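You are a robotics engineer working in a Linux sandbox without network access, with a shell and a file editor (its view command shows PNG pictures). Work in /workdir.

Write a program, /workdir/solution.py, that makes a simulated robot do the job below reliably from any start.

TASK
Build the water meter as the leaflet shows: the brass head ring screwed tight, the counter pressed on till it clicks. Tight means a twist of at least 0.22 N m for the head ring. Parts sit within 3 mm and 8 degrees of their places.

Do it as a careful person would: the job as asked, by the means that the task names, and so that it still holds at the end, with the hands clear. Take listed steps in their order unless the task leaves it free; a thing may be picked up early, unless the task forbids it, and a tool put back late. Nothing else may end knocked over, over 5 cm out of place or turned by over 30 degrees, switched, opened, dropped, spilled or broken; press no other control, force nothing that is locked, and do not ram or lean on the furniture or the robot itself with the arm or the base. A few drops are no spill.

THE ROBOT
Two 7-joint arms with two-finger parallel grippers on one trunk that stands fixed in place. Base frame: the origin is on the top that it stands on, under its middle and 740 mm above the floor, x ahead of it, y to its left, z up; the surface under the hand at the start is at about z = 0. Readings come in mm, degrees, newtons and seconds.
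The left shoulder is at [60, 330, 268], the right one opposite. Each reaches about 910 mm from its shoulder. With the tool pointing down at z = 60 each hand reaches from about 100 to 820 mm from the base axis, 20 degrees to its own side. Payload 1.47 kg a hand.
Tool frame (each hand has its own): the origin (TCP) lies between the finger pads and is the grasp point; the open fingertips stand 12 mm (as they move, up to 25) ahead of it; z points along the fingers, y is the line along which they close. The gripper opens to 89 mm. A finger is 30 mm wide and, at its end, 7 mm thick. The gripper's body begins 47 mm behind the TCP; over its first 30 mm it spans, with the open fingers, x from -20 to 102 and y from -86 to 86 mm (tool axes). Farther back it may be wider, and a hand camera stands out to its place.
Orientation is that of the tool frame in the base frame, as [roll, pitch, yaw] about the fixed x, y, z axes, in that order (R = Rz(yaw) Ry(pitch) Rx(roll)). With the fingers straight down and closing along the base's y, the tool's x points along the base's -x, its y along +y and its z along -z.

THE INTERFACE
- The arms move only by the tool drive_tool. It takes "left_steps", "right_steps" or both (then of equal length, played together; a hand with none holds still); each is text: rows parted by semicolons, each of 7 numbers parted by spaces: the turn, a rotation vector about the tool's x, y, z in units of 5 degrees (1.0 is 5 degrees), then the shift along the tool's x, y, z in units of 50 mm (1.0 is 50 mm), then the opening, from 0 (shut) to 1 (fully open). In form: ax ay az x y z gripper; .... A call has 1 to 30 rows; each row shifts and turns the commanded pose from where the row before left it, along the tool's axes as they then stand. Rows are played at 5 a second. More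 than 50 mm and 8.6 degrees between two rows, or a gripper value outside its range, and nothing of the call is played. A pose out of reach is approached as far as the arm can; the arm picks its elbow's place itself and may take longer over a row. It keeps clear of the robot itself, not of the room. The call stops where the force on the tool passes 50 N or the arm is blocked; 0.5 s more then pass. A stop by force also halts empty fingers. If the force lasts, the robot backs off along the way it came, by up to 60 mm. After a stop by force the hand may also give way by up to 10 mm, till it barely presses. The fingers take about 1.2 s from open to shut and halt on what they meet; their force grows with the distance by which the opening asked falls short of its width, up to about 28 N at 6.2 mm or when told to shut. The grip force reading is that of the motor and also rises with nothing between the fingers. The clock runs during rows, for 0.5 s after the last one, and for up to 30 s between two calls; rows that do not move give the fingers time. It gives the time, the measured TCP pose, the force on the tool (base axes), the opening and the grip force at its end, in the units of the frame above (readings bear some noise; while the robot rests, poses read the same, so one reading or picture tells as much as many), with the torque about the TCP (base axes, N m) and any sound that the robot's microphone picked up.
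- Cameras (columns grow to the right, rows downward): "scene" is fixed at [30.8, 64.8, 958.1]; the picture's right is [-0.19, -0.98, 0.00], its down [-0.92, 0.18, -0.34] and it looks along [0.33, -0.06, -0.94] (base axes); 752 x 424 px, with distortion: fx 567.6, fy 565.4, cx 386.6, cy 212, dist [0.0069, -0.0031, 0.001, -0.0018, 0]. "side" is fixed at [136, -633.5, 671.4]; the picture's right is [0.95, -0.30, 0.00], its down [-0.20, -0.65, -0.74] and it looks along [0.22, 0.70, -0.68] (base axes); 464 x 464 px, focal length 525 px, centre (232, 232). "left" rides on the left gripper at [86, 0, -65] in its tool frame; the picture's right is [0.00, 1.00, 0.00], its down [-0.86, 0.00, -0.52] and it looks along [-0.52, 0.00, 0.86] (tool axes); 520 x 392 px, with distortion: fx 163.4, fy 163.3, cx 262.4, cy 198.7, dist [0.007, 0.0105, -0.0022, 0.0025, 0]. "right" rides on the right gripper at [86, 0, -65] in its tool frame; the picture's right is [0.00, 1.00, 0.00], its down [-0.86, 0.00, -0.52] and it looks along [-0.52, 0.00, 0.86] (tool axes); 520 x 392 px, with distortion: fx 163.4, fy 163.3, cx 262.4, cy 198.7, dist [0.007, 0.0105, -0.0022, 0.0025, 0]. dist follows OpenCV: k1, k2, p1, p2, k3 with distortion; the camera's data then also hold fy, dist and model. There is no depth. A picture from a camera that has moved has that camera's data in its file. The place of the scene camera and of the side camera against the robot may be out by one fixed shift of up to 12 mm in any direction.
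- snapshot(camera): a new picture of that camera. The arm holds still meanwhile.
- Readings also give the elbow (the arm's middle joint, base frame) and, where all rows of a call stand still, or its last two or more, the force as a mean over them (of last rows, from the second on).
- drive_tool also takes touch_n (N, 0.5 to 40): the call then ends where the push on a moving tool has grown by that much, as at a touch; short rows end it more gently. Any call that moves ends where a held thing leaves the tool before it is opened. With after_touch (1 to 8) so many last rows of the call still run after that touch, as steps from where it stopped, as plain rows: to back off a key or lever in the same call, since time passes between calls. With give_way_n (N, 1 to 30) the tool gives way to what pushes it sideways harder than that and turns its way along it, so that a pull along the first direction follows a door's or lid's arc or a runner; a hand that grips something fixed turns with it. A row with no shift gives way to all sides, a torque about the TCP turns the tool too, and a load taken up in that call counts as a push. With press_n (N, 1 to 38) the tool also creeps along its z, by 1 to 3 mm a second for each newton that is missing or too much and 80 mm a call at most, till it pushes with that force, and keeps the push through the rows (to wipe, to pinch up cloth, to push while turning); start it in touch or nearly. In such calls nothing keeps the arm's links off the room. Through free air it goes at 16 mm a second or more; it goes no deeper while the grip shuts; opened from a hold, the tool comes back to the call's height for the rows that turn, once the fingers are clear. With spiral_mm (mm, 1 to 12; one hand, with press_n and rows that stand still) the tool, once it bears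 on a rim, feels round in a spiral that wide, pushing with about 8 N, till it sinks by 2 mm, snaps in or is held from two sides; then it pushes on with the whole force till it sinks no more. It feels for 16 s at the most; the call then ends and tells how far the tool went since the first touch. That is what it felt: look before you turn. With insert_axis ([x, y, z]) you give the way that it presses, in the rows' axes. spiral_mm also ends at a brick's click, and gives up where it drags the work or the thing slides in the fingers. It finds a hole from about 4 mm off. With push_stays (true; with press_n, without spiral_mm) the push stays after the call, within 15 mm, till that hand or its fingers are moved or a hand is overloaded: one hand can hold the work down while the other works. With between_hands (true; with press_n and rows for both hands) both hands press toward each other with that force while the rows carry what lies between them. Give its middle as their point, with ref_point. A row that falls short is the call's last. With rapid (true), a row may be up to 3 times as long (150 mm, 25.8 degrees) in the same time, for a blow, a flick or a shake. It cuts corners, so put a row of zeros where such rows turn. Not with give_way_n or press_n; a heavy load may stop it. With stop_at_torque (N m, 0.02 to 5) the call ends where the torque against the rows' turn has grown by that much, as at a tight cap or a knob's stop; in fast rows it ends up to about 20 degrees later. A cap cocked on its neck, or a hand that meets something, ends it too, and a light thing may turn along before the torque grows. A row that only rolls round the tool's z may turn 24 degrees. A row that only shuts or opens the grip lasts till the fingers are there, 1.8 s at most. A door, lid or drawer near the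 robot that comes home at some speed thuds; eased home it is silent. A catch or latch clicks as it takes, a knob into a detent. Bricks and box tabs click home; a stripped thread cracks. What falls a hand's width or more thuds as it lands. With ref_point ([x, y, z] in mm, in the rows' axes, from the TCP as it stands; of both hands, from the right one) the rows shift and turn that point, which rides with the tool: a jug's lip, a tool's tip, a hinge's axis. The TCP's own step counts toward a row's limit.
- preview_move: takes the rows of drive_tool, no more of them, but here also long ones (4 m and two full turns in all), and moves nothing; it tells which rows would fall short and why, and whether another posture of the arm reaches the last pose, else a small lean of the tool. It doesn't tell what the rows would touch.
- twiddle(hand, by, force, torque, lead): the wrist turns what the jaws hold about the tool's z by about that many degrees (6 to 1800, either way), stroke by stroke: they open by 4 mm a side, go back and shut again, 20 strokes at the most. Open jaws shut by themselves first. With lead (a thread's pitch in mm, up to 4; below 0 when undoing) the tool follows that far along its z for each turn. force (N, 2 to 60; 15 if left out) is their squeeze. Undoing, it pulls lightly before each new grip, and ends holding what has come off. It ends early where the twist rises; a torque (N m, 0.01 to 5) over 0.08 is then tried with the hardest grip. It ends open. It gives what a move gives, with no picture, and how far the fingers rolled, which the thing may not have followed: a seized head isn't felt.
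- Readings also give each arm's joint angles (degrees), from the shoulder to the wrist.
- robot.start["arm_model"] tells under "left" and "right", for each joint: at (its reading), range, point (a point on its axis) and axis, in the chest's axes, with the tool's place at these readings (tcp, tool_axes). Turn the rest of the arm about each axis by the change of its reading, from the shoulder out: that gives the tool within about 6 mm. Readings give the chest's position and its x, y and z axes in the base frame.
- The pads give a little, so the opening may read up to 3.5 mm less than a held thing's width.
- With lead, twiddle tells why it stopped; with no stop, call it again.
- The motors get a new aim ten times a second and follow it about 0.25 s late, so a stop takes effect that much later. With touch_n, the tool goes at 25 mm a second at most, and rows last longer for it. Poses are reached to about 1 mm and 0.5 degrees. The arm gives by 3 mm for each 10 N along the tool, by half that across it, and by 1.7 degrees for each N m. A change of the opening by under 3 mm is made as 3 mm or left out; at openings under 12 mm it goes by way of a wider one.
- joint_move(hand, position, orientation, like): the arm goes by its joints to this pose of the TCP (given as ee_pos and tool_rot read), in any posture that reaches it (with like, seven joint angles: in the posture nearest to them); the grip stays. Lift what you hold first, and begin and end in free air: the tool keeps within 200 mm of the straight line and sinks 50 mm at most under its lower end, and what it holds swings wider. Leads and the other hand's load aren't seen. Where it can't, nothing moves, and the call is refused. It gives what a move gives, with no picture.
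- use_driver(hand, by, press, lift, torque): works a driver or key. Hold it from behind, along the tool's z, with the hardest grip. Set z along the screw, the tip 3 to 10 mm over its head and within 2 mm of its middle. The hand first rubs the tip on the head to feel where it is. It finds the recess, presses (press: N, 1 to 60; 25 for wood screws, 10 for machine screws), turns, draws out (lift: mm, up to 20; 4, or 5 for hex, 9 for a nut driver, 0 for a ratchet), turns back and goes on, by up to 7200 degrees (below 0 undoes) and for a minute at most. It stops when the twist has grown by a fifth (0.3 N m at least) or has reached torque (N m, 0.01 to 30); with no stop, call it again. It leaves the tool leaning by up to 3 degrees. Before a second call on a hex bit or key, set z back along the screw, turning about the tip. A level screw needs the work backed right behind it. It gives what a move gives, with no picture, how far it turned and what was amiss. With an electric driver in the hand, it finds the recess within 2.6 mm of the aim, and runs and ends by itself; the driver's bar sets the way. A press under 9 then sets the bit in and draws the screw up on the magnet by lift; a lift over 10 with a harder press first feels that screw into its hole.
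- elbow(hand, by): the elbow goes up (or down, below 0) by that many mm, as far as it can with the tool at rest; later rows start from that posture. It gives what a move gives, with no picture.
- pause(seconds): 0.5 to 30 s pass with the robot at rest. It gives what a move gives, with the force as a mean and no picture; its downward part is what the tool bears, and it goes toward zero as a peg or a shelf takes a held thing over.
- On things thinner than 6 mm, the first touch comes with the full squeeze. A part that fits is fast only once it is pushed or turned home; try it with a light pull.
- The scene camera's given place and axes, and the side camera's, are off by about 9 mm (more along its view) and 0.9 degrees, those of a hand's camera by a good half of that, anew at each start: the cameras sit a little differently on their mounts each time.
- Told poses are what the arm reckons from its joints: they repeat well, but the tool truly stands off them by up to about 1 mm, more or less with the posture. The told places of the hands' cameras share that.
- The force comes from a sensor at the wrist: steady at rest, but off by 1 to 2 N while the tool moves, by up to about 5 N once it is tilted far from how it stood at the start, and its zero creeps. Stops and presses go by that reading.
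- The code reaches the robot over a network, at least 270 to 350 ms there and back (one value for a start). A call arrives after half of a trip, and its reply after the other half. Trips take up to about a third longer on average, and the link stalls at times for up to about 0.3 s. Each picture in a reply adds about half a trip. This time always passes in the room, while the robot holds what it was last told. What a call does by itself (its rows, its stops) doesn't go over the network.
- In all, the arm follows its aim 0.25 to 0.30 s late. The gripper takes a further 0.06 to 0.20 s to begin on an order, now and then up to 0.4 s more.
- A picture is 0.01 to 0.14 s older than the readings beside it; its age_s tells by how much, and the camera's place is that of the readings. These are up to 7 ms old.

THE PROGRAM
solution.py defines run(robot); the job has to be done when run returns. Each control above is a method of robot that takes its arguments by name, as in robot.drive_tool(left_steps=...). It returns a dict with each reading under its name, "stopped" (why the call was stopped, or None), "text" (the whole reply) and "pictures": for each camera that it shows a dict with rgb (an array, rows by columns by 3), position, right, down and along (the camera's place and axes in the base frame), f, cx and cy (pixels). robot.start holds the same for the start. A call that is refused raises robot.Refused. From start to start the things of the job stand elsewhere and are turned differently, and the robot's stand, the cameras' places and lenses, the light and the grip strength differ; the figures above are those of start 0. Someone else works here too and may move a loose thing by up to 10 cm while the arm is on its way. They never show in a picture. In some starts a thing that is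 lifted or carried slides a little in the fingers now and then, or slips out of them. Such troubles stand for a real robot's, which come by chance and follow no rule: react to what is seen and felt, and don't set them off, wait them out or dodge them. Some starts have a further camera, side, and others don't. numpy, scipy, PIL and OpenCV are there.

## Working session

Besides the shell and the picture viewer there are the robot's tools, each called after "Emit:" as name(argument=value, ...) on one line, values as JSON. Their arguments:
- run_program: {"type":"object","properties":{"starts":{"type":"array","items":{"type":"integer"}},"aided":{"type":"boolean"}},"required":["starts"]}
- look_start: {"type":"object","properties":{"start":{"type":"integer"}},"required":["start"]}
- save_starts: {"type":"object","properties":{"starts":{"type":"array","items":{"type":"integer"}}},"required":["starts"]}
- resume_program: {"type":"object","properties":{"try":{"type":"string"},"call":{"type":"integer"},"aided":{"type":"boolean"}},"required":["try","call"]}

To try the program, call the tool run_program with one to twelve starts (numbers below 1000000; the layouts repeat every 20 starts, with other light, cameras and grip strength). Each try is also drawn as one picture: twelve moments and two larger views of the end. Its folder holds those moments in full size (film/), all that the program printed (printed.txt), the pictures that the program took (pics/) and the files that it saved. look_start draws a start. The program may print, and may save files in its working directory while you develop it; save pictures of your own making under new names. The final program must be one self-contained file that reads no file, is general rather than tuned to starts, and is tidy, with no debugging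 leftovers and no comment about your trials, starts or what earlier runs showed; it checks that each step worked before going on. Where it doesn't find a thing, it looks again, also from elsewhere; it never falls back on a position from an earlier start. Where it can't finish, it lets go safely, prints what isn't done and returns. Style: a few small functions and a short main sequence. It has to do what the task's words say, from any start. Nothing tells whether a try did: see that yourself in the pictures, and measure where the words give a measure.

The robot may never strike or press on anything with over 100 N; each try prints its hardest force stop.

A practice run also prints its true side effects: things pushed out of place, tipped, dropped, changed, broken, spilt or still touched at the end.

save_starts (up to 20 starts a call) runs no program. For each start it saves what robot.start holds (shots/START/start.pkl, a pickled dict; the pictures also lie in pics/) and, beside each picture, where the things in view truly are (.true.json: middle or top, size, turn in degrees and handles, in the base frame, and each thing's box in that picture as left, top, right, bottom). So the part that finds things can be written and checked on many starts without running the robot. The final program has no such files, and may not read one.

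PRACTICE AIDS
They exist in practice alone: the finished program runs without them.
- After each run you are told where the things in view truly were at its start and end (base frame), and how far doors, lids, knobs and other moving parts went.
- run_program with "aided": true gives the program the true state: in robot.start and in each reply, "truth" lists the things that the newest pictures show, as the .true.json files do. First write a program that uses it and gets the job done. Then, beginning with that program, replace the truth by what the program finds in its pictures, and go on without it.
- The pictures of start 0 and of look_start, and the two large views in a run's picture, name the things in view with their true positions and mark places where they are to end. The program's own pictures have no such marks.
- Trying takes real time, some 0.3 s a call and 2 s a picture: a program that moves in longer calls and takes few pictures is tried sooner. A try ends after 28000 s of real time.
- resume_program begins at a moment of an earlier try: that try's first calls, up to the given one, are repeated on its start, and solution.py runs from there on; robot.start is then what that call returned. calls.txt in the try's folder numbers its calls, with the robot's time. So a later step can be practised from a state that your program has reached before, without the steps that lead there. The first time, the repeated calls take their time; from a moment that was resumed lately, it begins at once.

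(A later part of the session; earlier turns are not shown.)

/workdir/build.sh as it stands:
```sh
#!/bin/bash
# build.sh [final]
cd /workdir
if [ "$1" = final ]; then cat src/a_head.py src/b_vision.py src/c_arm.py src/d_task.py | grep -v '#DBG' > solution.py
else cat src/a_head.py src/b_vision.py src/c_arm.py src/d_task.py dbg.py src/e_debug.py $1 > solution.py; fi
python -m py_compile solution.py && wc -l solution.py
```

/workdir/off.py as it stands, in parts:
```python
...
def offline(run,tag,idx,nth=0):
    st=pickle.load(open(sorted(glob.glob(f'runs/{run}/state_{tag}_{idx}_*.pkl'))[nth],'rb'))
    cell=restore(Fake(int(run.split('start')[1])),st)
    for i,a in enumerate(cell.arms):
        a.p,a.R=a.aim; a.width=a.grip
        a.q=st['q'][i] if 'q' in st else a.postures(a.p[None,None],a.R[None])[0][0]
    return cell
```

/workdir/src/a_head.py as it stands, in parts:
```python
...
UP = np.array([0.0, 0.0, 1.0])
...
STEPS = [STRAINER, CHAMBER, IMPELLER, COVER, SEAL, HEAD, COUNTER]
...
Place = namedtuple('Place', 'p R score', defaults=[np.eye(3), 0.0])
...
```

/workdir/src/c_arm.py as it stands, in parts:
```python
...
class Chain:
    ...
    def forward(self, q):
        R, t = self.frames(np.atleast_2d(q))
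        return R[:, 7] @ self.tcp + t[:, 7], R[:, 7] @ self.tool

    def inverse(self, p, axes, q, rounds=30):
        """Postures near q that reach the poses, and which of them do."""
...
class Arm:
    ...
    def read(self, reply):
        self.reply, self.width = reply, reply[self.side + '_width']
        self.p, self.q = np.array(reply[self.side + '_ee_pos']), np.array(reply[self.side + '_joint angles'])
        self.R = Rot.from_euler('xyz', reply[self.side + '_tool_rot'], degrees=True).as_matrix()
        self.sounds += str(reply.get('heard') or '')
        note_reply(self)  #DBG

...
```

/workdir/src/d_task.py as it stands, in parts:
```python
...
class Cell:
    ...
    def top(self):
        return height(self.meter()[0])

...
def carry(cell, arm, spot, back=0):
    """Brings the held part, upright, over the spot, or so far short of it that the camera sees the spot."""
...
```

View /workdir/tmp/a.png

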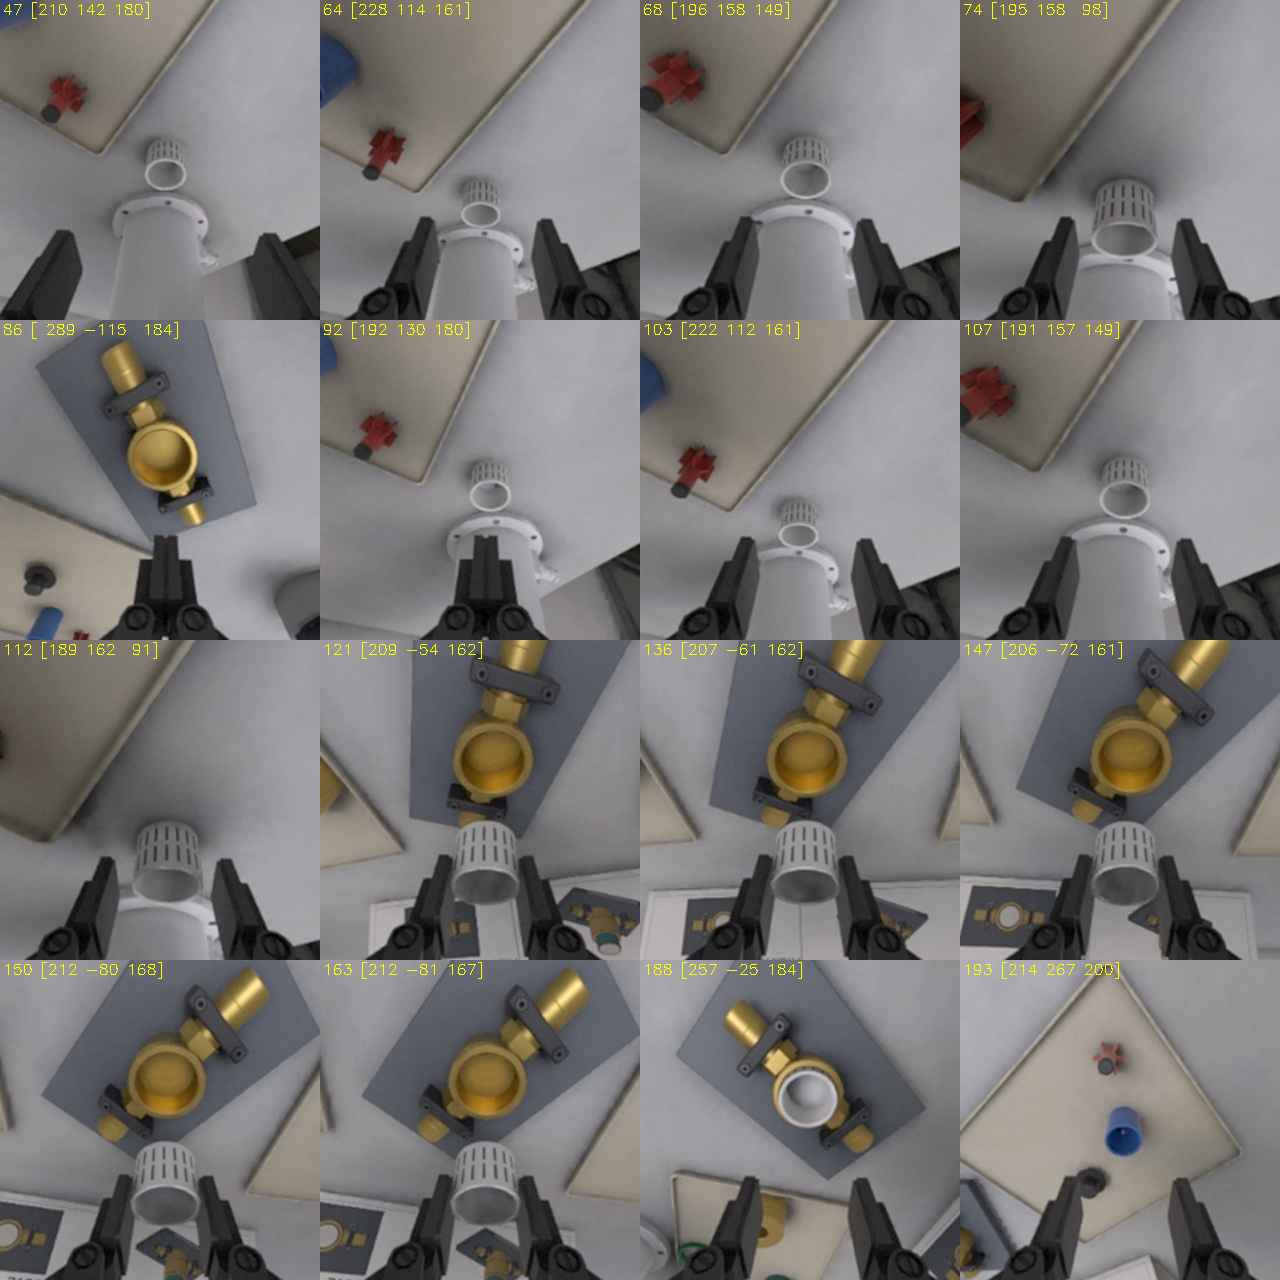

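```bash
cd /workdir; ./build.sh; cat sm.py show.sh c.sh
```

```text
1089 solution.py
import sys,glob,re,collections
mins=collections.defaultdict(list)
for pat in sys.argv[1:]:
  for d in sorted(glob.glob(f'runs/{pat}*'),key=lambda s:int(s.split('start')[1])):
    L=open(d+'/log.txt').read().split('\n'); out=[]; cnt=collections.Counter()
    for i,l in enumerate(L):
        l=re.sub(' +',' ',l)
        m=re.match(r'(v\d+) (find|level|same|meter|seated|ring|counter|survey|caught) ?(\S+).*? q ([\d.-]+)',l)
        if m: mins[m[2],m[3]].append((float(m[4]),d.split('start')[1]+m[1]))
        if l.startswith('STUCK'): out.append(f'L{i+1} '+l[6:])
        elif 'passed its limit' in l or 'blocked' in l or 'thud' in l or 'crack' in l: out.append(f'L{i+1}'+re.sub(r' F \[.*?\]','',l)[:130])
        elif 'left the tool' in l and not re.search(r'w (7|[0-9]{2})\.',l): out.append(f'L{i+1}'+l.split(' F ')[0]+' LEFT')
        elif 'true level' in l: out.append(f'L{i+1} unhook')
        elif re.match(r'v\d+ tilted',l): out.append(f'L{i+1} '+l[:90])
        for k in ('refused','no route','rise short','it sank','meter2'):
            if k in l: cnt[k]+=1
        if 'fingers rolled' in l: cnt['roll']+=int(float(re.search(r"rolled': ([\d.-]+)",l)[1]))
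    print('##',d[5:],dict(cnt)); [print('  ',o) for o in out]
for tag in ('survey','find','level','same','meter','seated'):
    print(tag,' '.join(f"{p[:5]} {min(v)[0]}@{min(v)[1]}" for (t,p),v in mins.items() if t==tag))
#!/bin/bash
# show.sh RUNGLOB [exclude regex]
for d in runs/$1*; do echo "#### $d"; grep -v -E "${2:-survey|mount|mark|free|approach|find|down}" $d/log.txt | sed -E 's/ +/ /g; s/stopped in row [0-9]+ \((left|right) hand\): //; s/ F \[[^]]*\]//' | cut -c1-150; done
sed -E 's/ +/ /g; s/stopped in row [0-9]+ \((left|right) hand\): //; s/ F \[[^]]*\]//' | cut -c1-${1:-130}
```

Emit:
run_program(starts=[23,25], aided=true)

```text
start 23: the program ran to its end; ended at 705 s after 388 calls; force stops 0; side effects: none; picture: runs/061_start23/film.png
truly, at the start (base frame, mm): water meter body middle [353.0, -117.0, 22.0], turned -163.0 degrees; strainer basket middle [279.0, 51.0, 22.0], turned -88.0 degrees; measuring chamber middle [340.0, 121.0, 26.0], turned -20.0 degrees; impeller middle [119.0, 46.0, 24.0], turned -71.0 degrees; chamber cover middle [393.0, 5.0, 18.0], turned -138.0 degrees; sealing ring middle [255.0, -316.0, 9.0], turned -55.0 degrees; head ring middle [375.0, -395.0, 22.0], turned -26.0 degrees; counter middle [294.0, -438.0, 17.0], turned -49.0 degrees; water meter leaflet middle [615.0, -215.0, 133.0], turned -87.0 degrees; meter head tray middle [313.0, -386.0, 6.0], turned -91.0 degrees; meter insert tray middle [325.0, 107.0, 6.0], turned -88.0 degrees
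truly, at the end (base frame, mm): water meter body middle [353.0, -116.0, 22.0], turned -163.0 degrees; strainer basket middle [353.0, -116.0, 36.0], turned -107.0 degrees; measuring chamber middle [352.0, -116.0, 42.0], turned -70.0 degrees; chamber cover middle [353.0, -116.0, 70.0], turned -131.0 degrees; sealing ring middle [353.0, -116.0, 48.0], turned -146.0 degrees; head ring middle [353.0, -116.0, 54.0], turned -22.0 degrees; counter middle [353.0, -116.0, 83.0], turned 52.0 degrees; meter head tray middle [313.0, -386.0, 6.0], turned -91.0 degrees
The meter is built.

start 25: the program ran to its end; ended at 802 s after 427 calls; force stops 0; side effects: none; picture: runs/061_start25/film.png
truly, at the start (base frame, mm): water meter body middle [267.0, -72.0, 22.0], turned -34.0 degrees; strainer basket middle [129.0, 239.0, 17.0], turned -65.0 degrees; measuring chamber middle [281.0, 209.0, 26.0], turned -171.0 degrees; impeller middle [227.0, 238.0, 29.0], turned -73.0 degrees; chamber cover middle [312.0, 134.0, 18.0], turned 110.0 degrees; sealing ring middle [161.0, -328.0, 9.0], turned -107.0 degrees; head ring middle [242.0, -224.0, 22.0], turned 109.0 degrees; counter middle [279.0, -381.0, 17.0], turned 77.0 degrees; water meter leaflet middle [553.0, -119.0, 133.0], turned -94.0 degrees; meter insert tray middle [286.0, 162.0, 6.0], turned -89.0 degrees; meter head tray middle [241.0, -313.0, 6.0], turned -93.0 degrees
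truly, at the end (base frame, mm): water meter body middle [267.0, -72.0, 22.0], turned -34.0 degrees; strainer basket middle [266.0, -72.0, 36.0], turned 150.0 degrees; measuring chamber middle [266.0, -73.0, 42.0], turned -120.0 degrees; impeller middle [266.0, -73.0, 50.0], turned -87.0 degrees; chamber cover middle [266.0, -72.0, 70.0], turned -170.0 degrees; sealing ring middle [267.0, -73.0, 48.0], turned -7.0 degrees; head ring middle [267.0, -72.0, 54.0], turned 173.0 degrees; counter middle [266.0, -72.0, 83.0], turned 130.0 degrees; meter head tray middle [241.0, -313.0, 6.0], turned -93.0 degrees; meter insert tray middle [286.0, 162.0, 6.0], turned -89.0 degrees
Setback: the sealing ring slipped out.
Setback: the head ring slipped out.
The meter is built.
```

```bash
cd /workdir; python sm.py 061; ./show.sh 061_start25 "survey|mount|free" | head -60
```

```text
## 061_start23 {'it sank': 1, 'roll': 1050}
   L104 unhook
## 061_start25 {'it sank': 3, 'roll': 1106}
   L91 * 382.8 right [ 180. -315.1 102.6] w 0.0 LEFT
   L92 the sealing ring slipped out
   L119 the head ring slipped out
survey body 1.04@23v000 count 2.1@23v000 head 1.84@23v000 seali 1.73@23v000 chamb 2.81@25v000 impel 1.4@25v000 measu 1.75@25v000 strai 1.52@25v000
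find strai 1.73@23v001 measu 0.87@23v007 impel 1.56@23v013 chamb 0.68@23v019 seali 1.34@23v026 head 1.83@23v035 count 1.81@23v042
level strai 1.65@25v004 measu 1.82@23v009 impel 1.56@25v015 chamb 2.38@25v022 seali 1.72@23v029 head 1.66@23v038 count 1.91@23v045
same strai 1.51@23v005 measu 2.11@23v011 impel 1.33@25v017 chamb 1.86@23v024 seali 1.15@23v030 head 1.76@23v039 count 1.71@23v046
meter body 0.81@23v039
seated strai 0.76@23v006 measu 0.69@23v012 impel 0.48@23v018 chamb 1.84@25v024 seali 0.05@25v030 head 0.05@25v042 count 1.47@23v047
#### runs/061_start25
== mark build strainer basket 45.0
v001 find strainer q 1.87 p [129.4 237.3 3. ] t 0 err [ 0.4 -1.7 2.6] tt 0
approach left tried 7 trouble 774.0 2380.0 price 504.0 [-0.1 0.18 -0.98] [ -0. -0. -25.71] room [94.87] [ 128. -14. -66. 147. 165. -51. -166.] 94.0
v003 level strainer q 1.71 p [128.7 238.1 1. ] t 0 err [-0.3 -0.9 0.6] tt 0 [1.35 1.87] 0.99
down [-0.1 -0.3 0.2]
v004 level strainer q 1.65 p [128.4 239. -0.1] t 0 err [-0.6 0. -0.4] tt 0 [1.35 1.82 1.72] 1.01
== mark grip strainer basket 108.5
v005 same strainer q 1.93 p [301.8 -87.4 69.3] t 0 err [ 0.9 -0.4 -0. ] tt 1
v005 slid strainer q 1.96 p [301.3 -87.1 69.8] t 0 err [ 0.4 -0.1 0.4] tt 1
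v005 meter body q 2.08 p [266.6 -71.6 0. ] t 0 err [-0.4 0.4 0. ] tt 0
== mark lower strainer basket 134.1
 miss 29.8
 * 136.1 left [260.3 -69.5 93.2] w 36.1 "touch
 miss 21.5
 miss -0.2
 true release ([267.0, -71.0, 36.0], [20.0, 53.0], 0) tcp [261.2 -69.6 71.5] w 35.6 26.2
v006 seated strainer q 1.11 p [269.6 -72.2 17. ] t 0 err [ 2.6 -1.2 -3.4] tt 0
== mark fasten strainer basket 163.5
== mark build measuring chamber 163.5
v007 find measuring q 1.70 p [282. 208.9 3. ] t 0 err [ 1. -0.1 -2.1] tt 0
approach left tried 1 trouble 274.0 874.0 price -176.0 [ 0. 0. -1.] [ -0. -0. -24.63] room [122.38] [141. -27. -89. 134. 145. -52. 85.] 92.0
v009 level measuring q 2.23 p [281.4 209. 4.2] t 0 err [ 0.4 -0. -0.9] tt 0 [2.24 2.24] 1.0
down [ 0.5 -0.2 -0.4]
v010 level measuring q 2.13 p [281.4 208.9 4.3] t 0 err [ 0.4 -0.1 -0.8] tt 0 [2.24 2.23 1.94] 1.0
== mark grip measuring chamber 193.0
v011 same measuring q 2.19 p [286.6 -37.1 69.6] t 0 err [ 0.6 1. -0.5] tt 0
v011 slid measuring q 2.20 p [286.5 -37.1 69.6] t 0 err [ 0.4 0.9 -0.5] tt 0
v011 meter body q 1.92 p [266.7 -70.8 0. ] t 0 err [-0.3 1.2 0. ] tt 0
== mark lower measuring chamber 209.2
 miss 36.1
 * 214.2 left [265.9 -70.2 79.4] w 31.3 "touch
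 miss -0.3
 miss -0.3
 true release ([265.0, -71.0, 42.0], [22.0, 63.0], 0) tcp [266. -70.3 79.4] w 31.3 26.7
v012 seated measuring q 0.85 p [267.9 -69.3 17.5] t 0 err [ 1.9 1.7 -4.6] tt 0
== mark fasten measuring chamber 221.1
== mark build impeller 221.1
v013 find impeller q 1.67 p [227. 239. 3.] t 0 err [ 0. 1. -2.6] tt 0
approach left tried 1 trouble 936.0 1877.0 price 486.0 [-0. 0. -1.] [ -0. -0. -24.89] room [136.27] [100. -12. -60. 141. 166. -46. 161.] 95.0
v015 level impeller q 1.56 p [226.5 239.1 3.2] t 0 err [-0.5 1.1 -2.4] tt 0 [1.41 1.85] 1.07
down [0.1 0.1 0.2]
v016 level impeller q 1.59 p [226.8 238.7 3.7] t 0 err [-0.2 0.7 -1.9] tt 0 [1.4 1.84 1.74] 1.07
== mark grip impeller 248.0
v017 same impeller q 1.33 p [266.6 -30.7 78.9] t 0 err [ 0.6 1.3 -1.7] tt 0
v017 slid impeller q 1.33 p [266.5 -30.6 79.5] t 1 err [ 0.5 1. -1.1] tt 0
v017 meter body q 1.37 p [266.9 -71.8 0. ] t 0 err [-0.1 0.2 0. ] tt 0
== mark lower impeller 267.1
 miss 42.7
 * 269.2 left [267.3 -72.6 123.6] w 10.8 "touch
 miss 35.2
 * 274.5 left [266.2 -72. 88.1] w 10.8 'it sank and bears again, or is held from two sides
 miss -0.3
 true release ([266.0, -73.0, 51.0], [27.0, 74.0], 0) tcp [266.2 -72. 88.1] w 10.8 26.8
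v018 seated impeller q 0.57 p [266.2 -70.1 22.4] t 0 err [ 0.2 2.9 -4.2] tt 0
== mark fasten impeller 282.5
== mark build chamber cover 282.5
v019 find chamber c q 2.38 p [311.7 135.3 3. ] t 0 err [-0.3 1.3 -1.9] tt 0
approach left tried 1 trouble 1074.0 1205.0 price 624.0 [ 0. -0. -1.] [ -0. -0. -24.99] room [53.32] [-48. 11. 90. 139. 164. -42. 24.] 91.0
v021 level chamber c q 2.63 p [313.4 133.6 3.3] t 0 err [ 1.4 -0.4 -1.6] tt 0 [2.33 2.84] 1.0
```

```bash
cd /workdir; ./show.sh 061_start25 "survey|mount|free" | sed -n 74,135p; cat > x4.py <<'E'
def run(robot):
    for side in ('left',):
        r = robot.snapshot(camera=side)
        print([t for t in r['truth'] if 'strainer' in t['name'] or 'body' in t['name']])
        r = robot.pause(seconds=0.5)
        print({k: r[k] for k in r if k.startswith(side) and 'joint' not in k})
E
./build.sh x4.py
```

```text
== mark fasten chamber cover 340.2
== mark build sealing ring 340.2
v025 find sealing r q 2.36 p [ 159.6 -327.9 3. ] t 0 err [-1.4 0.1 -2.1] tt 0
approach right tried 6 trouble 849.0 3090.0 price 488.0 [-0.37 0.44 -0.82] [ 13.5 21.7 -23.53] room [88.38] [ 58. -101. -83. 158. -52. 104. -87.] 62.0
v027 level sealing r q 2.42 p [ 161.8 -327.8 4.9] t 0 err [ 0.8 0.2 -0.2] tt 0 [2.58 2.28] 1.0
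down [0.1 0.4 0.6]
v028 level sealing r q 2.20 p [ 161.5 -327.9 3.9] t 0 err [ 0.5 0.1 -1.2] tt 0 [2.56 2.32 2.13] 1.01
== mark grip sealing ring 376.9
 * 382.8 right [ 180. -315.1 102.6] w 0.0 'the held thing left the tool
STUCK the sealing ring slipped out
== mark build sealing ring 385.4
v030 seated sealing r q 0.05 p [265.9 -72.5 41.4] t 0 err [ 92.9 246.5 36.3] tt 0
v030 caught sealing r q 0.04 p [267.3 -71.9 57.2] t 23 err [ 95.1 248.4 51.8] tt 0
v031 find sealing r q 2.39 p [ 171.6 -318.5 3.9] t 0 err [-1.4 0.5 -1.2] tt 0
approach right tried 6 trouble 792.0 2441.0 price 410.0 [-0.27 -0.32 -0.91] [ 13.5 -21.7 -23.53] room [92.62] [ 88. 28. -80. 142. -167. -52. -55.] 37.
v033 level sealing r q 2.58 p [ 172. -318.4 6.7] t 0 err [-1. 0.6 1.6] tt 0 [2.62 2.64] 1.01
down [-0.4 0.2 0. ]
v034 level sealing r q 2.43 p [ 172. -318.4 6.6] t 0 err [-1. 0.6 1.5] tt 0 [2.63 2.63 2.11] 1.01
== mark grip sealing ring 432.2
v035 same sealing r q 2.10 p [231.2 -59.4 98.2] t 0 err [-0.8 0.6 1.1] tt 0
v035 slid sealing r q 2.34 p [230.9 -60.1 96.6] t 6 err [-1.3 0.3 -0.6] tt 0
v035 meter body q 1.03 p [265.7 -71.1 0. ] t 0 err [-1.3 0.9 0. ] tt 0
== mark lower sealing ring 450.8
 hang -0.4
 true release ([266.0, -71.0, 69.0], [65.0, 74.0], 0) tcp [278. -52.9 98.9] w 3.7 24.5
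v037 seated sealing r q 1.09 p [265.1 -72.4 44. ] t 0 err [-0.9 0.6 -0.1] tt 0
v037 caught sealing r q 0.41 p [267.5 -72. 57.8] t 37 err [ 0.9 3.3 13. ] tt 0
== mark fasten sealing ring 471.9
== mark build head ring 471.9
v038 find head ring q 2.27 p [ 240.9 -225.2 3. ] t 0 err [-1.1 -1.2 -1.9] tt 0
approach right tried 1 trouble 1217.0 1990.0 price 767.0 [ 0. 0. -1.] [ -0. -0. -21.78] room [91.99] [ 117. 10. -88. 140. -165. -41. -23.] 25.0
v040 level head ring q 2.84 p [ 242. -223.3 5.1] t 0 err [-0. 0.7 0.2] tt 0 [2.68 3. ] 1.01
down [-0.5 -0.1 0.5]
v041 level head ring q 2.80 p [ 242.1 -223.3 5.4] t 0 err [0.1 0.7 0.5] tt 0 [2.68 2.93 3. ] 1.01
== mark grip head ring 514.0
 * 520.6 right [ 241.7 -223.4 116.9] w 32.0 'the held thing left the tool
STUCK the head ring slipped out
== mark build head ring 523.1
v042 seated head ring q 0.05 p [268.7 -74.1 38.5] t 0 err [ 18.7 156.9 33.6] tt 0
v044 seated sealing r q 1.00 p [265.1 -72.1 44.2] t 0 err [-0.9 0.9 0.1] tt 0
v044 caught sealing r q 0.39 p [266.6 -71.8 58.4] t 35 err [ 0.3 -1. 13.6] tt 0
v045 find head ring q 2.92 p [ 250.1 -229.7 3. ] t 0 err [ 0.1 1.3 -1.9] tt 0
approach right tried 1 trouble 925.0 1895.0 price 475.0 [ 0. 0. -1.] [ -0. -0. -21.78] room [114.36] [ 112. 38. -99. 144. -132. -55. -102.] 17.0
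v047 level head ring q 2.71 p [ 249.9 -229.8 3.7] t 0 err [-0.1 1.2 -1.2] tt 0 [2.81 2.85] 1.03
down [-0.1 -0.6 -0.3]
v048 level head ring q 2.52 p [ 249.5 -230.9 5.7] t 0 err [-0.5 0.1 0.8] tt 0 [2.09 2.78 2.83] 1.01
== mark grip head ring 567.6
v049 same head ring q 2.56 p [229. -58. 98.6] t 1 err [0.1 1. 1.7] tt 0
v049 slid head ring q 3.14 p [227.7 -57.6 97.4] t 1 err [-1.2 1.4 0.5] tt 0
v049 meter body q 1.16 p [265.1 -72.1 0. ] t 0 err [-1.9 -0.1 0. ] tt 0
== mark lower head ring 587.4
 miss 47.0
 * 593.1 right [263.7 -71.1 78.4] w 54.1 "touch
 miss 3.6
 * 599.4 right [264.9 -70.7 76.6] w 54.1 'it sank and bears again, or is held from two sides
 miss 1.8
 true release ([267.0, -72.0, 58.0], [41.0, 75.0], 0) tcp [264.9 -70.7 76.6] w 54.1 25.0
v050 seated head ring q 2.71 p [265.4 -70.4 39.4] t 0 err [-1.6 1.6 -1.5] tt 0
== mark fasten head ring 607.7
v051 ring head ring q 2.70 p [265.8 -70.9 41.6] t 0 err [-1.2 1.1 0.7] tt 0
 * 688.9 right [266.6 -71.5 74. ] w 69.2 {'fingers rolled': 980.0, 'strokes': 6}
 * 714.2 right [266.4 -71.6 73.4] w 68.3 'the twist at the wrist rose to the torque asked for', 'fingers rolled': 126.0, 'strokes': 4}
1095 solution.py
```

Emit:
resume_program(try="060_start25", call=97, aided=true)

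```text
start 25: the program ran to its end; ended at 195 s after 2 calls; force stops 0; side effects: wm basket is still touched; picture: runs/062_start25/film.png
truly, at the start (base frame, mm): water meter body middle [267.0, -72.0, 22.0], turned -34.0 degrees; strainer basket middle [129.0, 239.0, 17.0], turned -65.0 degrees; measuring chamber middle [281.0, 209.0, 26.0], turned -171.0 degrees; impeller middle [227.0, 238.0, 29.0], turned -73.0 degrees; chamber cover middle [312.0, 134.0, 18.0], turned 110.0 degrees; sealing ring middle [161.0, -328.0, 9.0], turned -107.0 degrees; head ring middle [242.0, -224.0, 22.0], turned 109.0 degrees; counter middle [279.0, -381.0, 17.0], turned 77.0 degrees; water meter leaflet middle [553.0, -119.0, 133.0], turned -94.0 degrees; meter insert tray middle [286.0, 162.0, 6.0], turned -89.0 degrees; meter head tray middle [241.0, -313.0, 6.0], turned -93.0 degrees
truly, at the end (base frame, mm): water meter body middle [267.0, -72.0, 22.0], turned -34.0 degrees; strainer basket middle [302.0, -88.0, 87.0], turned 145.0 degrees; measuring chamber middle [281.0, 209.0, 26.0], turned -171.0 degrees; impeller middle [227.0, 238.0, 29.0], turned -73.0 degrees; chamber cover middle [312.0, 134.0, 18.0], turned 110.0 degrees; sealing ring middle [161.0, -328.0, 9.0], turned -107.0 degrees; head ring middle [242.0, -224.0, 22.0], turned 109.0 degrees; counter middle [279.0, -381.0, 17.0], turned 77.0 degrees; water meter leaflet middle [553.0, -119.0, 133.0], turned -94.0 degrees; meter head tray middle [241.0, -313.0, 6.0], turned -93.0 degrees; meter insert tray middle [286.0, 162.0, 6.0], turned -89.0 degrees
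[{'name': 'water meter body', 'centre': [267.0, -72.0, 22.0], 'size': [170.0, 110.0, 44.0], 'yaw': -34.0, 'tilt': 0, 'foot_top_z': [0.0, 44.0]}, {'name': 'strainer basket', 'centre': [302.0, -88.0, 87.0], 'size': [37.0, 37.0, 33.0], 'yaw': 145.0, 'tilt': 0, 'foot_top_z': [70.0, 103.0]}]
{'left_ee_pos': [300.5, -87.7, 115.6], 'left_tool_rot': [180.0, 11.7, 159.8], 'left_ft_force': [-0.4, 0.1, 0.3], 'left_mean force': [-0.34, 0.17, 0.21], 'left_ft_torque': [-0.02, -0.05, -0.01], 'left_width': 35.6, 'left_gripper_force': 27.9, 'left_elbow': [147.9, 158.9, 494.9]}
```

Emit:
resume_program(try="060_start25", call=104, aided=true)

```text
start 25: the program ran to its end; ended at 206 s after 2 calls; force stops 0; side effects: wm basket is still touched; picture: runs/063_start25/film.png
truly, at the start (base frame, mm): water meter body middle [267.0, -72.0, 22.0], turned -34.0 degrees; strainer basket middle [129.0, 239.0, 17.0], turned -65.0 degrees; measuring chamber middle [281.0, 209.0, 26.0], turned -171.0 degrees; impeller middle [227.0, 238.0, 29.0], turned -73.0 degrees; chamber cover middle [312.0, 134.0, 18.0], turned 110.0 degrees; sealing ring middle [161.0, -328.0, 9.0], turned -107.0 degrees; head ring middle [242.0, -224.0, 22.0], turned 109.0 degrees; counter middle [279.0, -381.0, 17.0], turned 77.0 degrees; water meter leaflet middle [553.0, -119.0, 133.0], turned -94.0 degrees; meter insert tray middle [286.0, 162.0, 6.0], turned -89.0 degrees; meter head tray middle [241.0, -313.0, 6.0], turned -93.0 degrees
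truly, at the end (base frame, mm): water meter body middle [267.0, -72.0, 22.0], turned -34.0 degrees; strainer basket middle [266.0, -72.0, 58.0], turned 145.0 degrees; measuring chamber middle [281.0, 209.0, 26.0], turned -171.0 degrees; impeller middle [227.0, 238.0, 29.0], turned -73.0 degrees; chamber cover middle [312.0, 134.0, 18.0], turned 110.0 degrees; sealing ring middle [161.0, -328.0, 9.0], turned -107.0 degrees; head ring middle [242.0, -224.0, 22.0], turned 109.0 degrees; counter middle [279.0, -381.0, 17.0], turned 77.0 degrees; meter insert tray middle [286.0, 162.0, 6.0], turned -89.0 degrees; meter head tray middle [241.0, -313.0, 6.0], turned -93.0 degrees; water meter leaflet middle [553.0, -119.0, 133.0], turned -94.0 degrees
[{'name': 'water meter body', 'centre': [267.0, -72.0, 22.0], 'size': [170.0, 110.0, 44.0], 'yaw': -34.0, 'tilt': 0, 'foot_top_z': [0.0, 44.0]}, {'name': 'strainer basket', 'centre': [266.0, -72.0, 58.0], 'size': [37.0, 37.0, 33.0], 'yaw': 145.0, 'tilt': 0, 'foot_top_z': [41.0, 74.0]}]
{'left_ee_pos': [264.8, -71.6, 86.9], 'left_tool_rot': [179.9, 11.9, 159.8], 'left_ft_force': [0.7, 1.0, 1.1], 'left_mean force': [0.64, 1.18, 0.98], 'left_ft_torque': [0.05, -0.06, -0.01], 'left_width': 35.6, 'left_gripper_force': 27.9, 'left_elbow': [135.1, 164.9, 504.0]}
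```

Emit:
resume_program(try="060_start25", call=105, aided=true)

```text
start 25: the program ran to its end; ended at 224 s after 2 calls; force stops 0; side effects: wm body is still touched; wm basket is still touched; picture: runs/064_start25/film.png
truly, at the start (base frame, mm): water meter body middle [267.0, -72.0, 22.0], turned -34.0 degrees; strainer basket middle [129.0, 239.0, 17.0], turned -65.0 degrees; measuring chamber middle [281.0, 209.0, 26.0], turned -171.0 degrees; impeller middle [227.0, 238.0, 29.0], turned -73.0 degrees; chamber cover middle [312.0, 134.0, 18.0], turned 110.0 degrees; sealing ring middle [161.0, -328.0, 9.0], turned -107.0 degrees; head ring middle [242.0, -224.0, 22.0], turned 109.0 degrees; counter middle [279.0, -381.0, 17.0], turned 77.0 degrees; water meter leaflet middle [553.0, -119.0, 133.0], turned -94.0 degrees; meter insert tray middle [286.0, 162.0, 6.0], turned -89.0 degrees; meter head tray middle [241.0, -313.0, 6.0], turned -93.0 degrees
truly, at the end (base frame, mm): water meter body middle [267.0, -72.0, 22.0], turned -34.0 degrees; strainer basket middle [266.0, -71.0, 42.0], turned 149.0 degrees; measuring chamber middle [281.0, 209.0, 26.0], turned -171.0 degrees; impeller middle [227.0, 238.0, 29.0], turned -73.0 degrees; chamber cover middle [312.0, 134.0, 18.0], turned 110.0 degrees; sealing ring middle [161.0, -328.0, 9.0], turned -107.0 degrees; head ring middle [242.0, -224.0, 22.0], turned 109.0 degrees; counter middle [279.0, -381.0, 17.0], turned 77.0 degrees; meter insert tray middle [286.0, 162.0, 6.0], turned -89.0 degrees; meter head tray middle [241.0, -313.0, 6.0], turned -93.0 degrees; water meter leaflet middle [553.0, -119.0, 133.0], turned -94.0 degrees
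[{'name': 'water meter body', 'centre': [267.0, -72.0, 22.0], 'size': [170.0, 110.0, 44.0], 'yaw': -34.0, 'tilt': 0, 'foot_top_z': [0.0, 44.0]}, {'name': 'strainer basket', 'centre': [266.0, -71.0, 42.0], 'size': [37.0, 37.0, 33.0], 'yaw': 149.0, 'tilt': 1, 'foot_top_z': [25.0, 59.0]}]
{'left_ee_pos': [265.1, -70.5, 71.0], 'left_tool_rot': [-179.5, 11.8, 164.3], 'left_ft_force': [-2.9, 1.7, 8.4], 'left_mean force': [-2.86, 1.68, 8.46], 'left_ft_torque': [0.18, 0.02, 0.04], 'left_width': 35.6, 'left_gripper_force': 27.0, 'left_elbow': [138.2, 159.0, 499.0]}
```

Emit:
resume_program(try="060_start25", call=127, aided=true)

```text
start 25: the program ran to its end; ended at 277 s after 2 calls; force stops 0; side effects: wm body is still touched; wm basket is still touched; picture: runs/065_start25/film.png
truly, at the start (base frame, mm): water meter body middle [267.0, -72.0, 22.0], turned -34.0 degrees; strainer basket middle [129.0, 239.0, 17.0], turned -65.0 degrees; measuring chamber middle [281.0, 209.0, 26.0], turned -171.0 degrees; impeller middle [227.0, 238.0, 29.0], turned -73.0 degrees; chamber cover middle [312.0, 134.0, 18.0], turned 110.0 degrees; sealing ring middle [161.0, -328.0, 9.0], turned -107.0 degrees; head ring middle [242.0, -224.0, 22.0], turned 109.0 degrees; counter middle [279.0, -381.0, 17.0], turned 77.0 degrees; water meter leaflet middle [553.0, -119.0, 133.0], turned -94.0 degrees; meter insert tray middle [286.0, 162.0, 6.0], turned -89.0 degrees; meter head tray middle [241.0, -313.0, 6.0], turned -93.0 degrees
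truly, at the end (base frame, mm): water meter body middle [265.0, -70.0, 22.0], turned -34.0 degrees; strainer basket middle [265.0, -71.0, 41.0], turned 175.0 degrees; measuring chamber middle [281.0, 209.0, 26.0], turned -171.0 degrees; impeller middle [227.0, 238.0, 29.0], turned -73.0 degrees; chamber cover middle [312.0, 134.0, 18.0], turned 110.0 degrees; sealing ring middle [161.0, -328.0, 9.0], turned -107.0 degrees; head ring middle [242.0, -224.0, 22.0], turned 109.0 degrees; counter middle [279.0, -381.0, 17.0], turned 77.0 degrees; meter insert tray middle [286.0, 162.0, 6.0], turned -89.0 degrees; meter head tray middle [241.0, -313.0, 6.0], turned -93.0 degrees; water meter leaflet middle [553.0, -119.0, 133.0], turned -94.0 degrees
[{'name': 'water meter body', 'centre': [265.0, -70.0, 22.0], 'size': [170.0, 110.0, 44.0], 'yaw': -34.0, 'tilt': 0, 'foot_top_z': [0.0, 44.0]}, {'name': 'strainer basket', 'centre': [265.0, -71.0, 41.0], 'size': [37.0, 37.0, 33.0], 'yaw': 175.0, 'tilt': 0, 'foot_top_z': [25.0, 58.0]}]
{'left_ee_pos': [265.4, -70.9, 70.4], 'left_tool_rot': [179.8, 8.2, -170.0], 'left_ft_force': [-0.3, 0.6, 0.7], 'left_mean force': [-0.3, 0.39, 0.64], 'left_ft_torque': [-0.05, -0.03, -0.02], 'left_width': 35.6, 'left_gripper_force': 27.9, 'left_elbow': [156.1, 144.9, 480.0]}
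```

```bash
cd /workdir; cat off.py lab.py; grep -n -B6 -A3 "counter slipped" runs/059_start11/log.txt | ./c.sh 170; grep -h -B3 "slipped out" runs/05[3-9]*/log.txt | ./c.sh 150
```

```text
exec(open('lab.py').read())
exec(open('src/e_debug.py').read().split('def restore')[1].split('def truly')[0].join(['def restore','']))
class Fake:
    class Refused(Exception): pass
    def __init__(s,n): s.start=pickle.load(open(f'shots/{n%20}/start.pkl','rb'))
def offline(run,tag,idx,nth=0):
    st=pickle.load(open(sorted(glob.glob(f'runs/{run}/state_{tag}_{idx}_*.pkl'))[nth],'rb'))
    cell=restore(Fake(int(run.split('start')[1])),st)
    for i,a in enumerate(cell.arms):
        a.p,a.R=a.aim; a.width=a.grip
        a.q=st['q'][i] if 'q' in st else a.postures(a.p[None,None],a.R[None])[0][0]
    return cell
import pickle,time,sys,glob
exec(''.join(open(f).read() for f in ('src/a_head.py','src/b_vision.py','src/c_arm.py','src/d_task.py','dbg.py')))
from mont import mont
np.set_printoptions(suppress=True,precision=2,linewidth=200)
def shot(run,n):
    d=pickle.load(open(glob.glob(f'runs/{run}*/v{n:03d}.pkl')[0],'rb')); v=View(d['pic'],d['w'],d['mount'],d['tint']); v.truth=d['truth']; return v
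def true(v,part):
    t=v.truth['water meter body' if part is BODY else part.name]; return Place(np.array([*t['centre'][:2],t['foot_top_z'][0]],float))
def bgr(v): return np.uint8(np.clip(v.rgb,0,255))[...,::-1].copy()
def note_reply(a): pass
log=print
135-approach right tried 1 trouble 391.0 1217.0 price -59.0 [ 0. 0. -1.] [ -0. -0. -23.55] room [99.71] [ 102. -68. -73. 154. -66. 78. -134.] 51.0
136-v047 level counter q 2.65 p [ 363.5 -233.3 5. ] t 0 err [0.5 0.7 0.2] tt 0 [2.7 2.72] 1.01
137-down [0.3 0.2 0.1]
138-v048 level counter q 2.46 p [ 363.3 -233.4 5.4] t 0 err [0.3 0.6 0.6] tt 0 [2.66 2.68 2.15] 1.01
139-== mark grip counter 644.4
140- * 653.8 right [ 365.2 -174.7 134.6] w 14.8 'stopped (right hand): the held thing left the tool
141:STUCK the counter slipped out
142-== mark build counter 659.5
143-v050 seated counter q 0.02 p [285.2 5.5 71.5] t 0 err [-170.8 183.5 71.7] tt 180
144-v051 find counter q 0.19 p [ 406.3 -176.2 3. ] t 0 err [-49.7 1.8 3.2] tt 180
v022 level chamber c q 1.63 p [284.2 15.5 4.9] t 0 err [ 0.2 0.5 -0. ] tt 0 [1.56 1.81 1.6 ] 0.88
== mark grip chamber cover 263.7
 * 272.5 left [ 237. -132.1 128.1] w 0.0 'stopped (left hand): the held thing left the tool
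STUCK the chamber cover slipped out
--
v028 level sealing r q 2.10 p [ 239.4 -320. 5.4] t 0 err [-0.6 1. 0.3] tt 0 [2.44 2.4 1.74] 1.02
== mark grip sealing ring 352.4
 * 358.5 right [ 227. -301.1 107.8] w 0.0 'the held thing left the tool
STUCK the sealing ring slipped out
--
v048 level counter q 2.46 p [ 363.3 -233.4 5.4] t 0 err [0.3 0.6 0.6] tt 0 [2.66 2.68 2.15] 1.01
== mark grip counter 644.4
 * 653.8 right [ 365.2 -174.7 134.6] w 14.8 'stopped (right hand): the held thing left the tool
STUCK the counter slipped out
--
v028 level sealing r q 2.59 p [ 210.4 -286.4 7.4] t 0 err [-0.6 -0.4 2.3] tt 0 [2.41 2.89 2.54] 1.0
== mark grip sealing ring 385.6
 * 391.0 right [ 231.8 -283.5 61.4] w 0.0 'the held thing left the tool
STUCK the sealing ring slipped out
```

```bash
cd /workdir; cat > ua.py <<'E'
exec(open('off.py').read())
import time
res=[]
for run in ['058_start2','058_start4','058_start7','059_start11','059_start13','059_start17','061_start25']:
  for idx in range(7):
    try: cell=offline(run,'grip',idx)
    except IndexError: continue
    part=STEPS[idx]; place=cell.places[part.name]
    arm=min(cell.arms,key=lambda a:np.linalg.norm(a.p-place.p))
    arm.held=Place((place.p-arm.p)@arm.R, arm.R.T); arm.width=part.width
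    p=arm.p+UP*(max(cell.top(),55)+15-place.p[2]); arm.q=arm.chain.inverse(p[None],arm.R[None],arm.q[None])[0][0]; arm.p=p; arm.aim=(p,arm.R)
    arm.rise=lambda *a,**k:None
    out={}
    def follow(way):
        Q=np.vstack([np.linspace(a,b,20) for a,b in zip(way,way[1:])]); p,R=arm.chain.forward(Q)
        out.update(n=len(way),tilt=np.degrees(np.arccos(np.clip((R@arm.held.R[:,2])[:,2],-1,1))).max(),z=(p+R@arm.held.p)[:,2].max(),d=np.linalg.norm(np.diff(p,axis=0),axis=1).sum(),dq=np.abs(way[-1]-way[0]).max()); return True
    arm.follow=follow; t=time.time()
    carry(cell,arm,cell.centre+UP*part.seat,back=40)
    print(run,idx,{k:round(v) for k,v in out.items()},round(time.time()-t,1))
E
python ua.py
```

```text
058_start2 0 {'n': 2, 'tilt': 4, 'z': 72, 'd': 247, 'dq': 30} 0.6
058_start2 1 {'n': 2, 'tilt': 1, 'z': 70, 'd': 122, 'dq': 15} 0.6
058_start2 2 {'n': 2, 'tilt': 5, 'z': 103, 'd': 261, 'dq': 113} 0.5
058_start2 3 {'n': 2, 'tilt': 0, 'z': 88, 'd': 207, 'dq': 21} 0.6
058_start2 4 {'n': 2, 'tilt': 9, 'z': 98, 'd': 206, 'dq': 98} 0.6
058_start2 5 {'n': 2, 'tilt': 1, 'z': 113, 'd': 297, 'dq': 58} 0.6
058_start2 6 {'n': 2, 'tilt': 0, 'z': 98, 'd': 187, 'dq': 81} 0.6
058_start4 0 {'n': 2, 'tilt': 20, 'z': 106, 'd': 405, 'dq': 190} 0.5
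058_start4 1 {'n': 2, 'tilt': 1, 'z': 87, 'd': 203, 'dq': 84} 0.6
058_start4 2 {'n': 2, 'tilt': 11, 'z': 144, 'd': 457, 'dq': 77} 0.6
058_start4 3 {'n': 2, 'tilt': 1, 'z': 93, 'd': 168, 'dq': 37} 0.6
058_start4 4 {'n': 2, 'tilt': 3, 'z': 115, 'd': 387, 'dq': 43} 0.5
058_start4 5 {'n': 2, 'tilt': 0, 'z': 98, 'd': 176, 'dq': 73} 0.6
058_start4 6 {'n': 2, 'tilt': 14, 'z': 137, 'd': 387, 'dq': 78} 0.6
058_start7 0 {'n': 2, 'tilt': 13, 'z': 108, 'd': 276, 'dq': 101} 0.8
058_start7 1 {'n': 2, 'tilt': 1, 'z': 79, 'd': 304, 'dq': 28} 0.7
058_start7 2 {'n': 2, 'tilt': 14, 'z': 120, 'd': 228, 'dq': 88} 0.7
058_start7 3 {'n': 2, 'tilt': 0, 'z': 92, 'd': 241, 'dq': 37} 0.6
058_start7 4 {'n': 2, 'tilt': 2, 'z': 101, 'd': 180, 'dq': 40} 0.6
058_start7 5 {'n': 2, 'tilt': 1, 'z': 98, 'd': 347, 'dq': 34} 0.6
058_start7 6 {'n': 2, 'tilt': 13, 'z': 139, 'd': 459, 'dq': 137} 0.7
059_start11 0 {'n': 2, 'tilt': 2, 'z': 77, 'd': 157, 'dq': 38} 0.7
059_start11 1 {'n': 2, 'tilt': 2, 'z': 85, 'd': 310, 'dq': 30} 0.6
059_start11 2 {'n': 2, 'tilt': 14, 'z': 123, 'd': 289, 'dq': 69} 0.6
059_start11 3 {'n': 2, 'tilt': 0, 'z': 91, 'd': 156, 'dq': 51} 0.6
059_start11 4 {'n': 2, 'tilt': 9, 'z': 98, 'd': 315, 'dq': 103} 0.6
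059_start11 5 {'n': 2, 'tilt': 1, 'z': 98, 'd': 367, 'dq': 100} 0.6
059_start11 6 {'n': 2, 'tilt': 1, 'z': 98, 'd': 219, 'dq': 107} 0.6
059_start13 0 {'n': 2, 'tilt': 6, 'z': 107, 'd': 208, 'dq': 89} 0.7
059_start13 1 {'n': 2, 'tilt': 4, 'z': 90, 'd': 307, 'dq': 38} 0.6
059_start13 2 {'n': 2, 'tilt': 3, 'z': 94, 'd': 198, 'dq': 39} 0.6
059_start13 3 {'n': 2, 'tilt': 0, 'z': 88, 'd': 131, 'dq': 12} 0.6
059_start13 4 {'n': 2, 'tilt': 6, 'z': 98, 'd': 300, 'dq': 77} 0.6
059_start13 5 {'n': 2, 'tilt': 1, 'z': 113, 'd': 259, 'dq': 77} 0.6
059_start13 6 {'n': 2, 'tilt': 2, 'z': 114, 'd': 296, 'dq': 32} 0.6
059_start17 0 {'n': 2, 'tilt': 0, 'z': 80, 'd': 148, 'dq': 31} 0.7
059_start17 1 {'n': 2, 'tilt': 2, 'z': 81, 'd': 225, 'dq': 35} 0.6
059_start17 2 {'n': 2, 'tilt': 7, 'z': 113, 'd': 312, 'dq': 71} 0.6
059_start17 3 {'n': 2, 'tilt': 0, 'z': 88, 'd': 250, 'dq': 21} 0.6
059_start17 4 {'n': 2, 'tilt': 5, 'z': 98, 'd': 193, 'dq': 69} 0.6
059_start17 5 {'n': 2, 'tilt': 1, 'z': 103, 'd': 247, 'dq': 94} 0.6
059_start17 6 {'n': 2, 'tilt': 6, 'z': 138, 'd': 311, 'dq': 101} 0.6
061_start25 0 {'n': 2, 'tilt': 25, 'z': 132, 'd': 385, 'dq': 203} 0.8
061_start25 1 {'n': 2, 'tilt': 20, 'z': 161, 'd': 347, 'dq': 95} 0.6
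061_start25 2 {'n': 2, 'tilt': 12, 'z': 112, 'd': 306, 'dq': 61} 0.5
061_start25 3 {'n': 2, 'tilt': 2, 'z': 102, 'd': 186, 'dq': 98} 0.6
061_start25 4 {'n': 2, 'tilt': 4, 'z': 98, 'd': 266, 'dq': 58} 0.6
061_start25 5 {'n': 2, 'tilt': 4, 'z': 124, 'd': 202, 'dq': 70} 0.6
061_start25 6 {'n': 2, 'tilt': 2, 'z': 108, 'd': 290, 'dq': 31} 0.5
```

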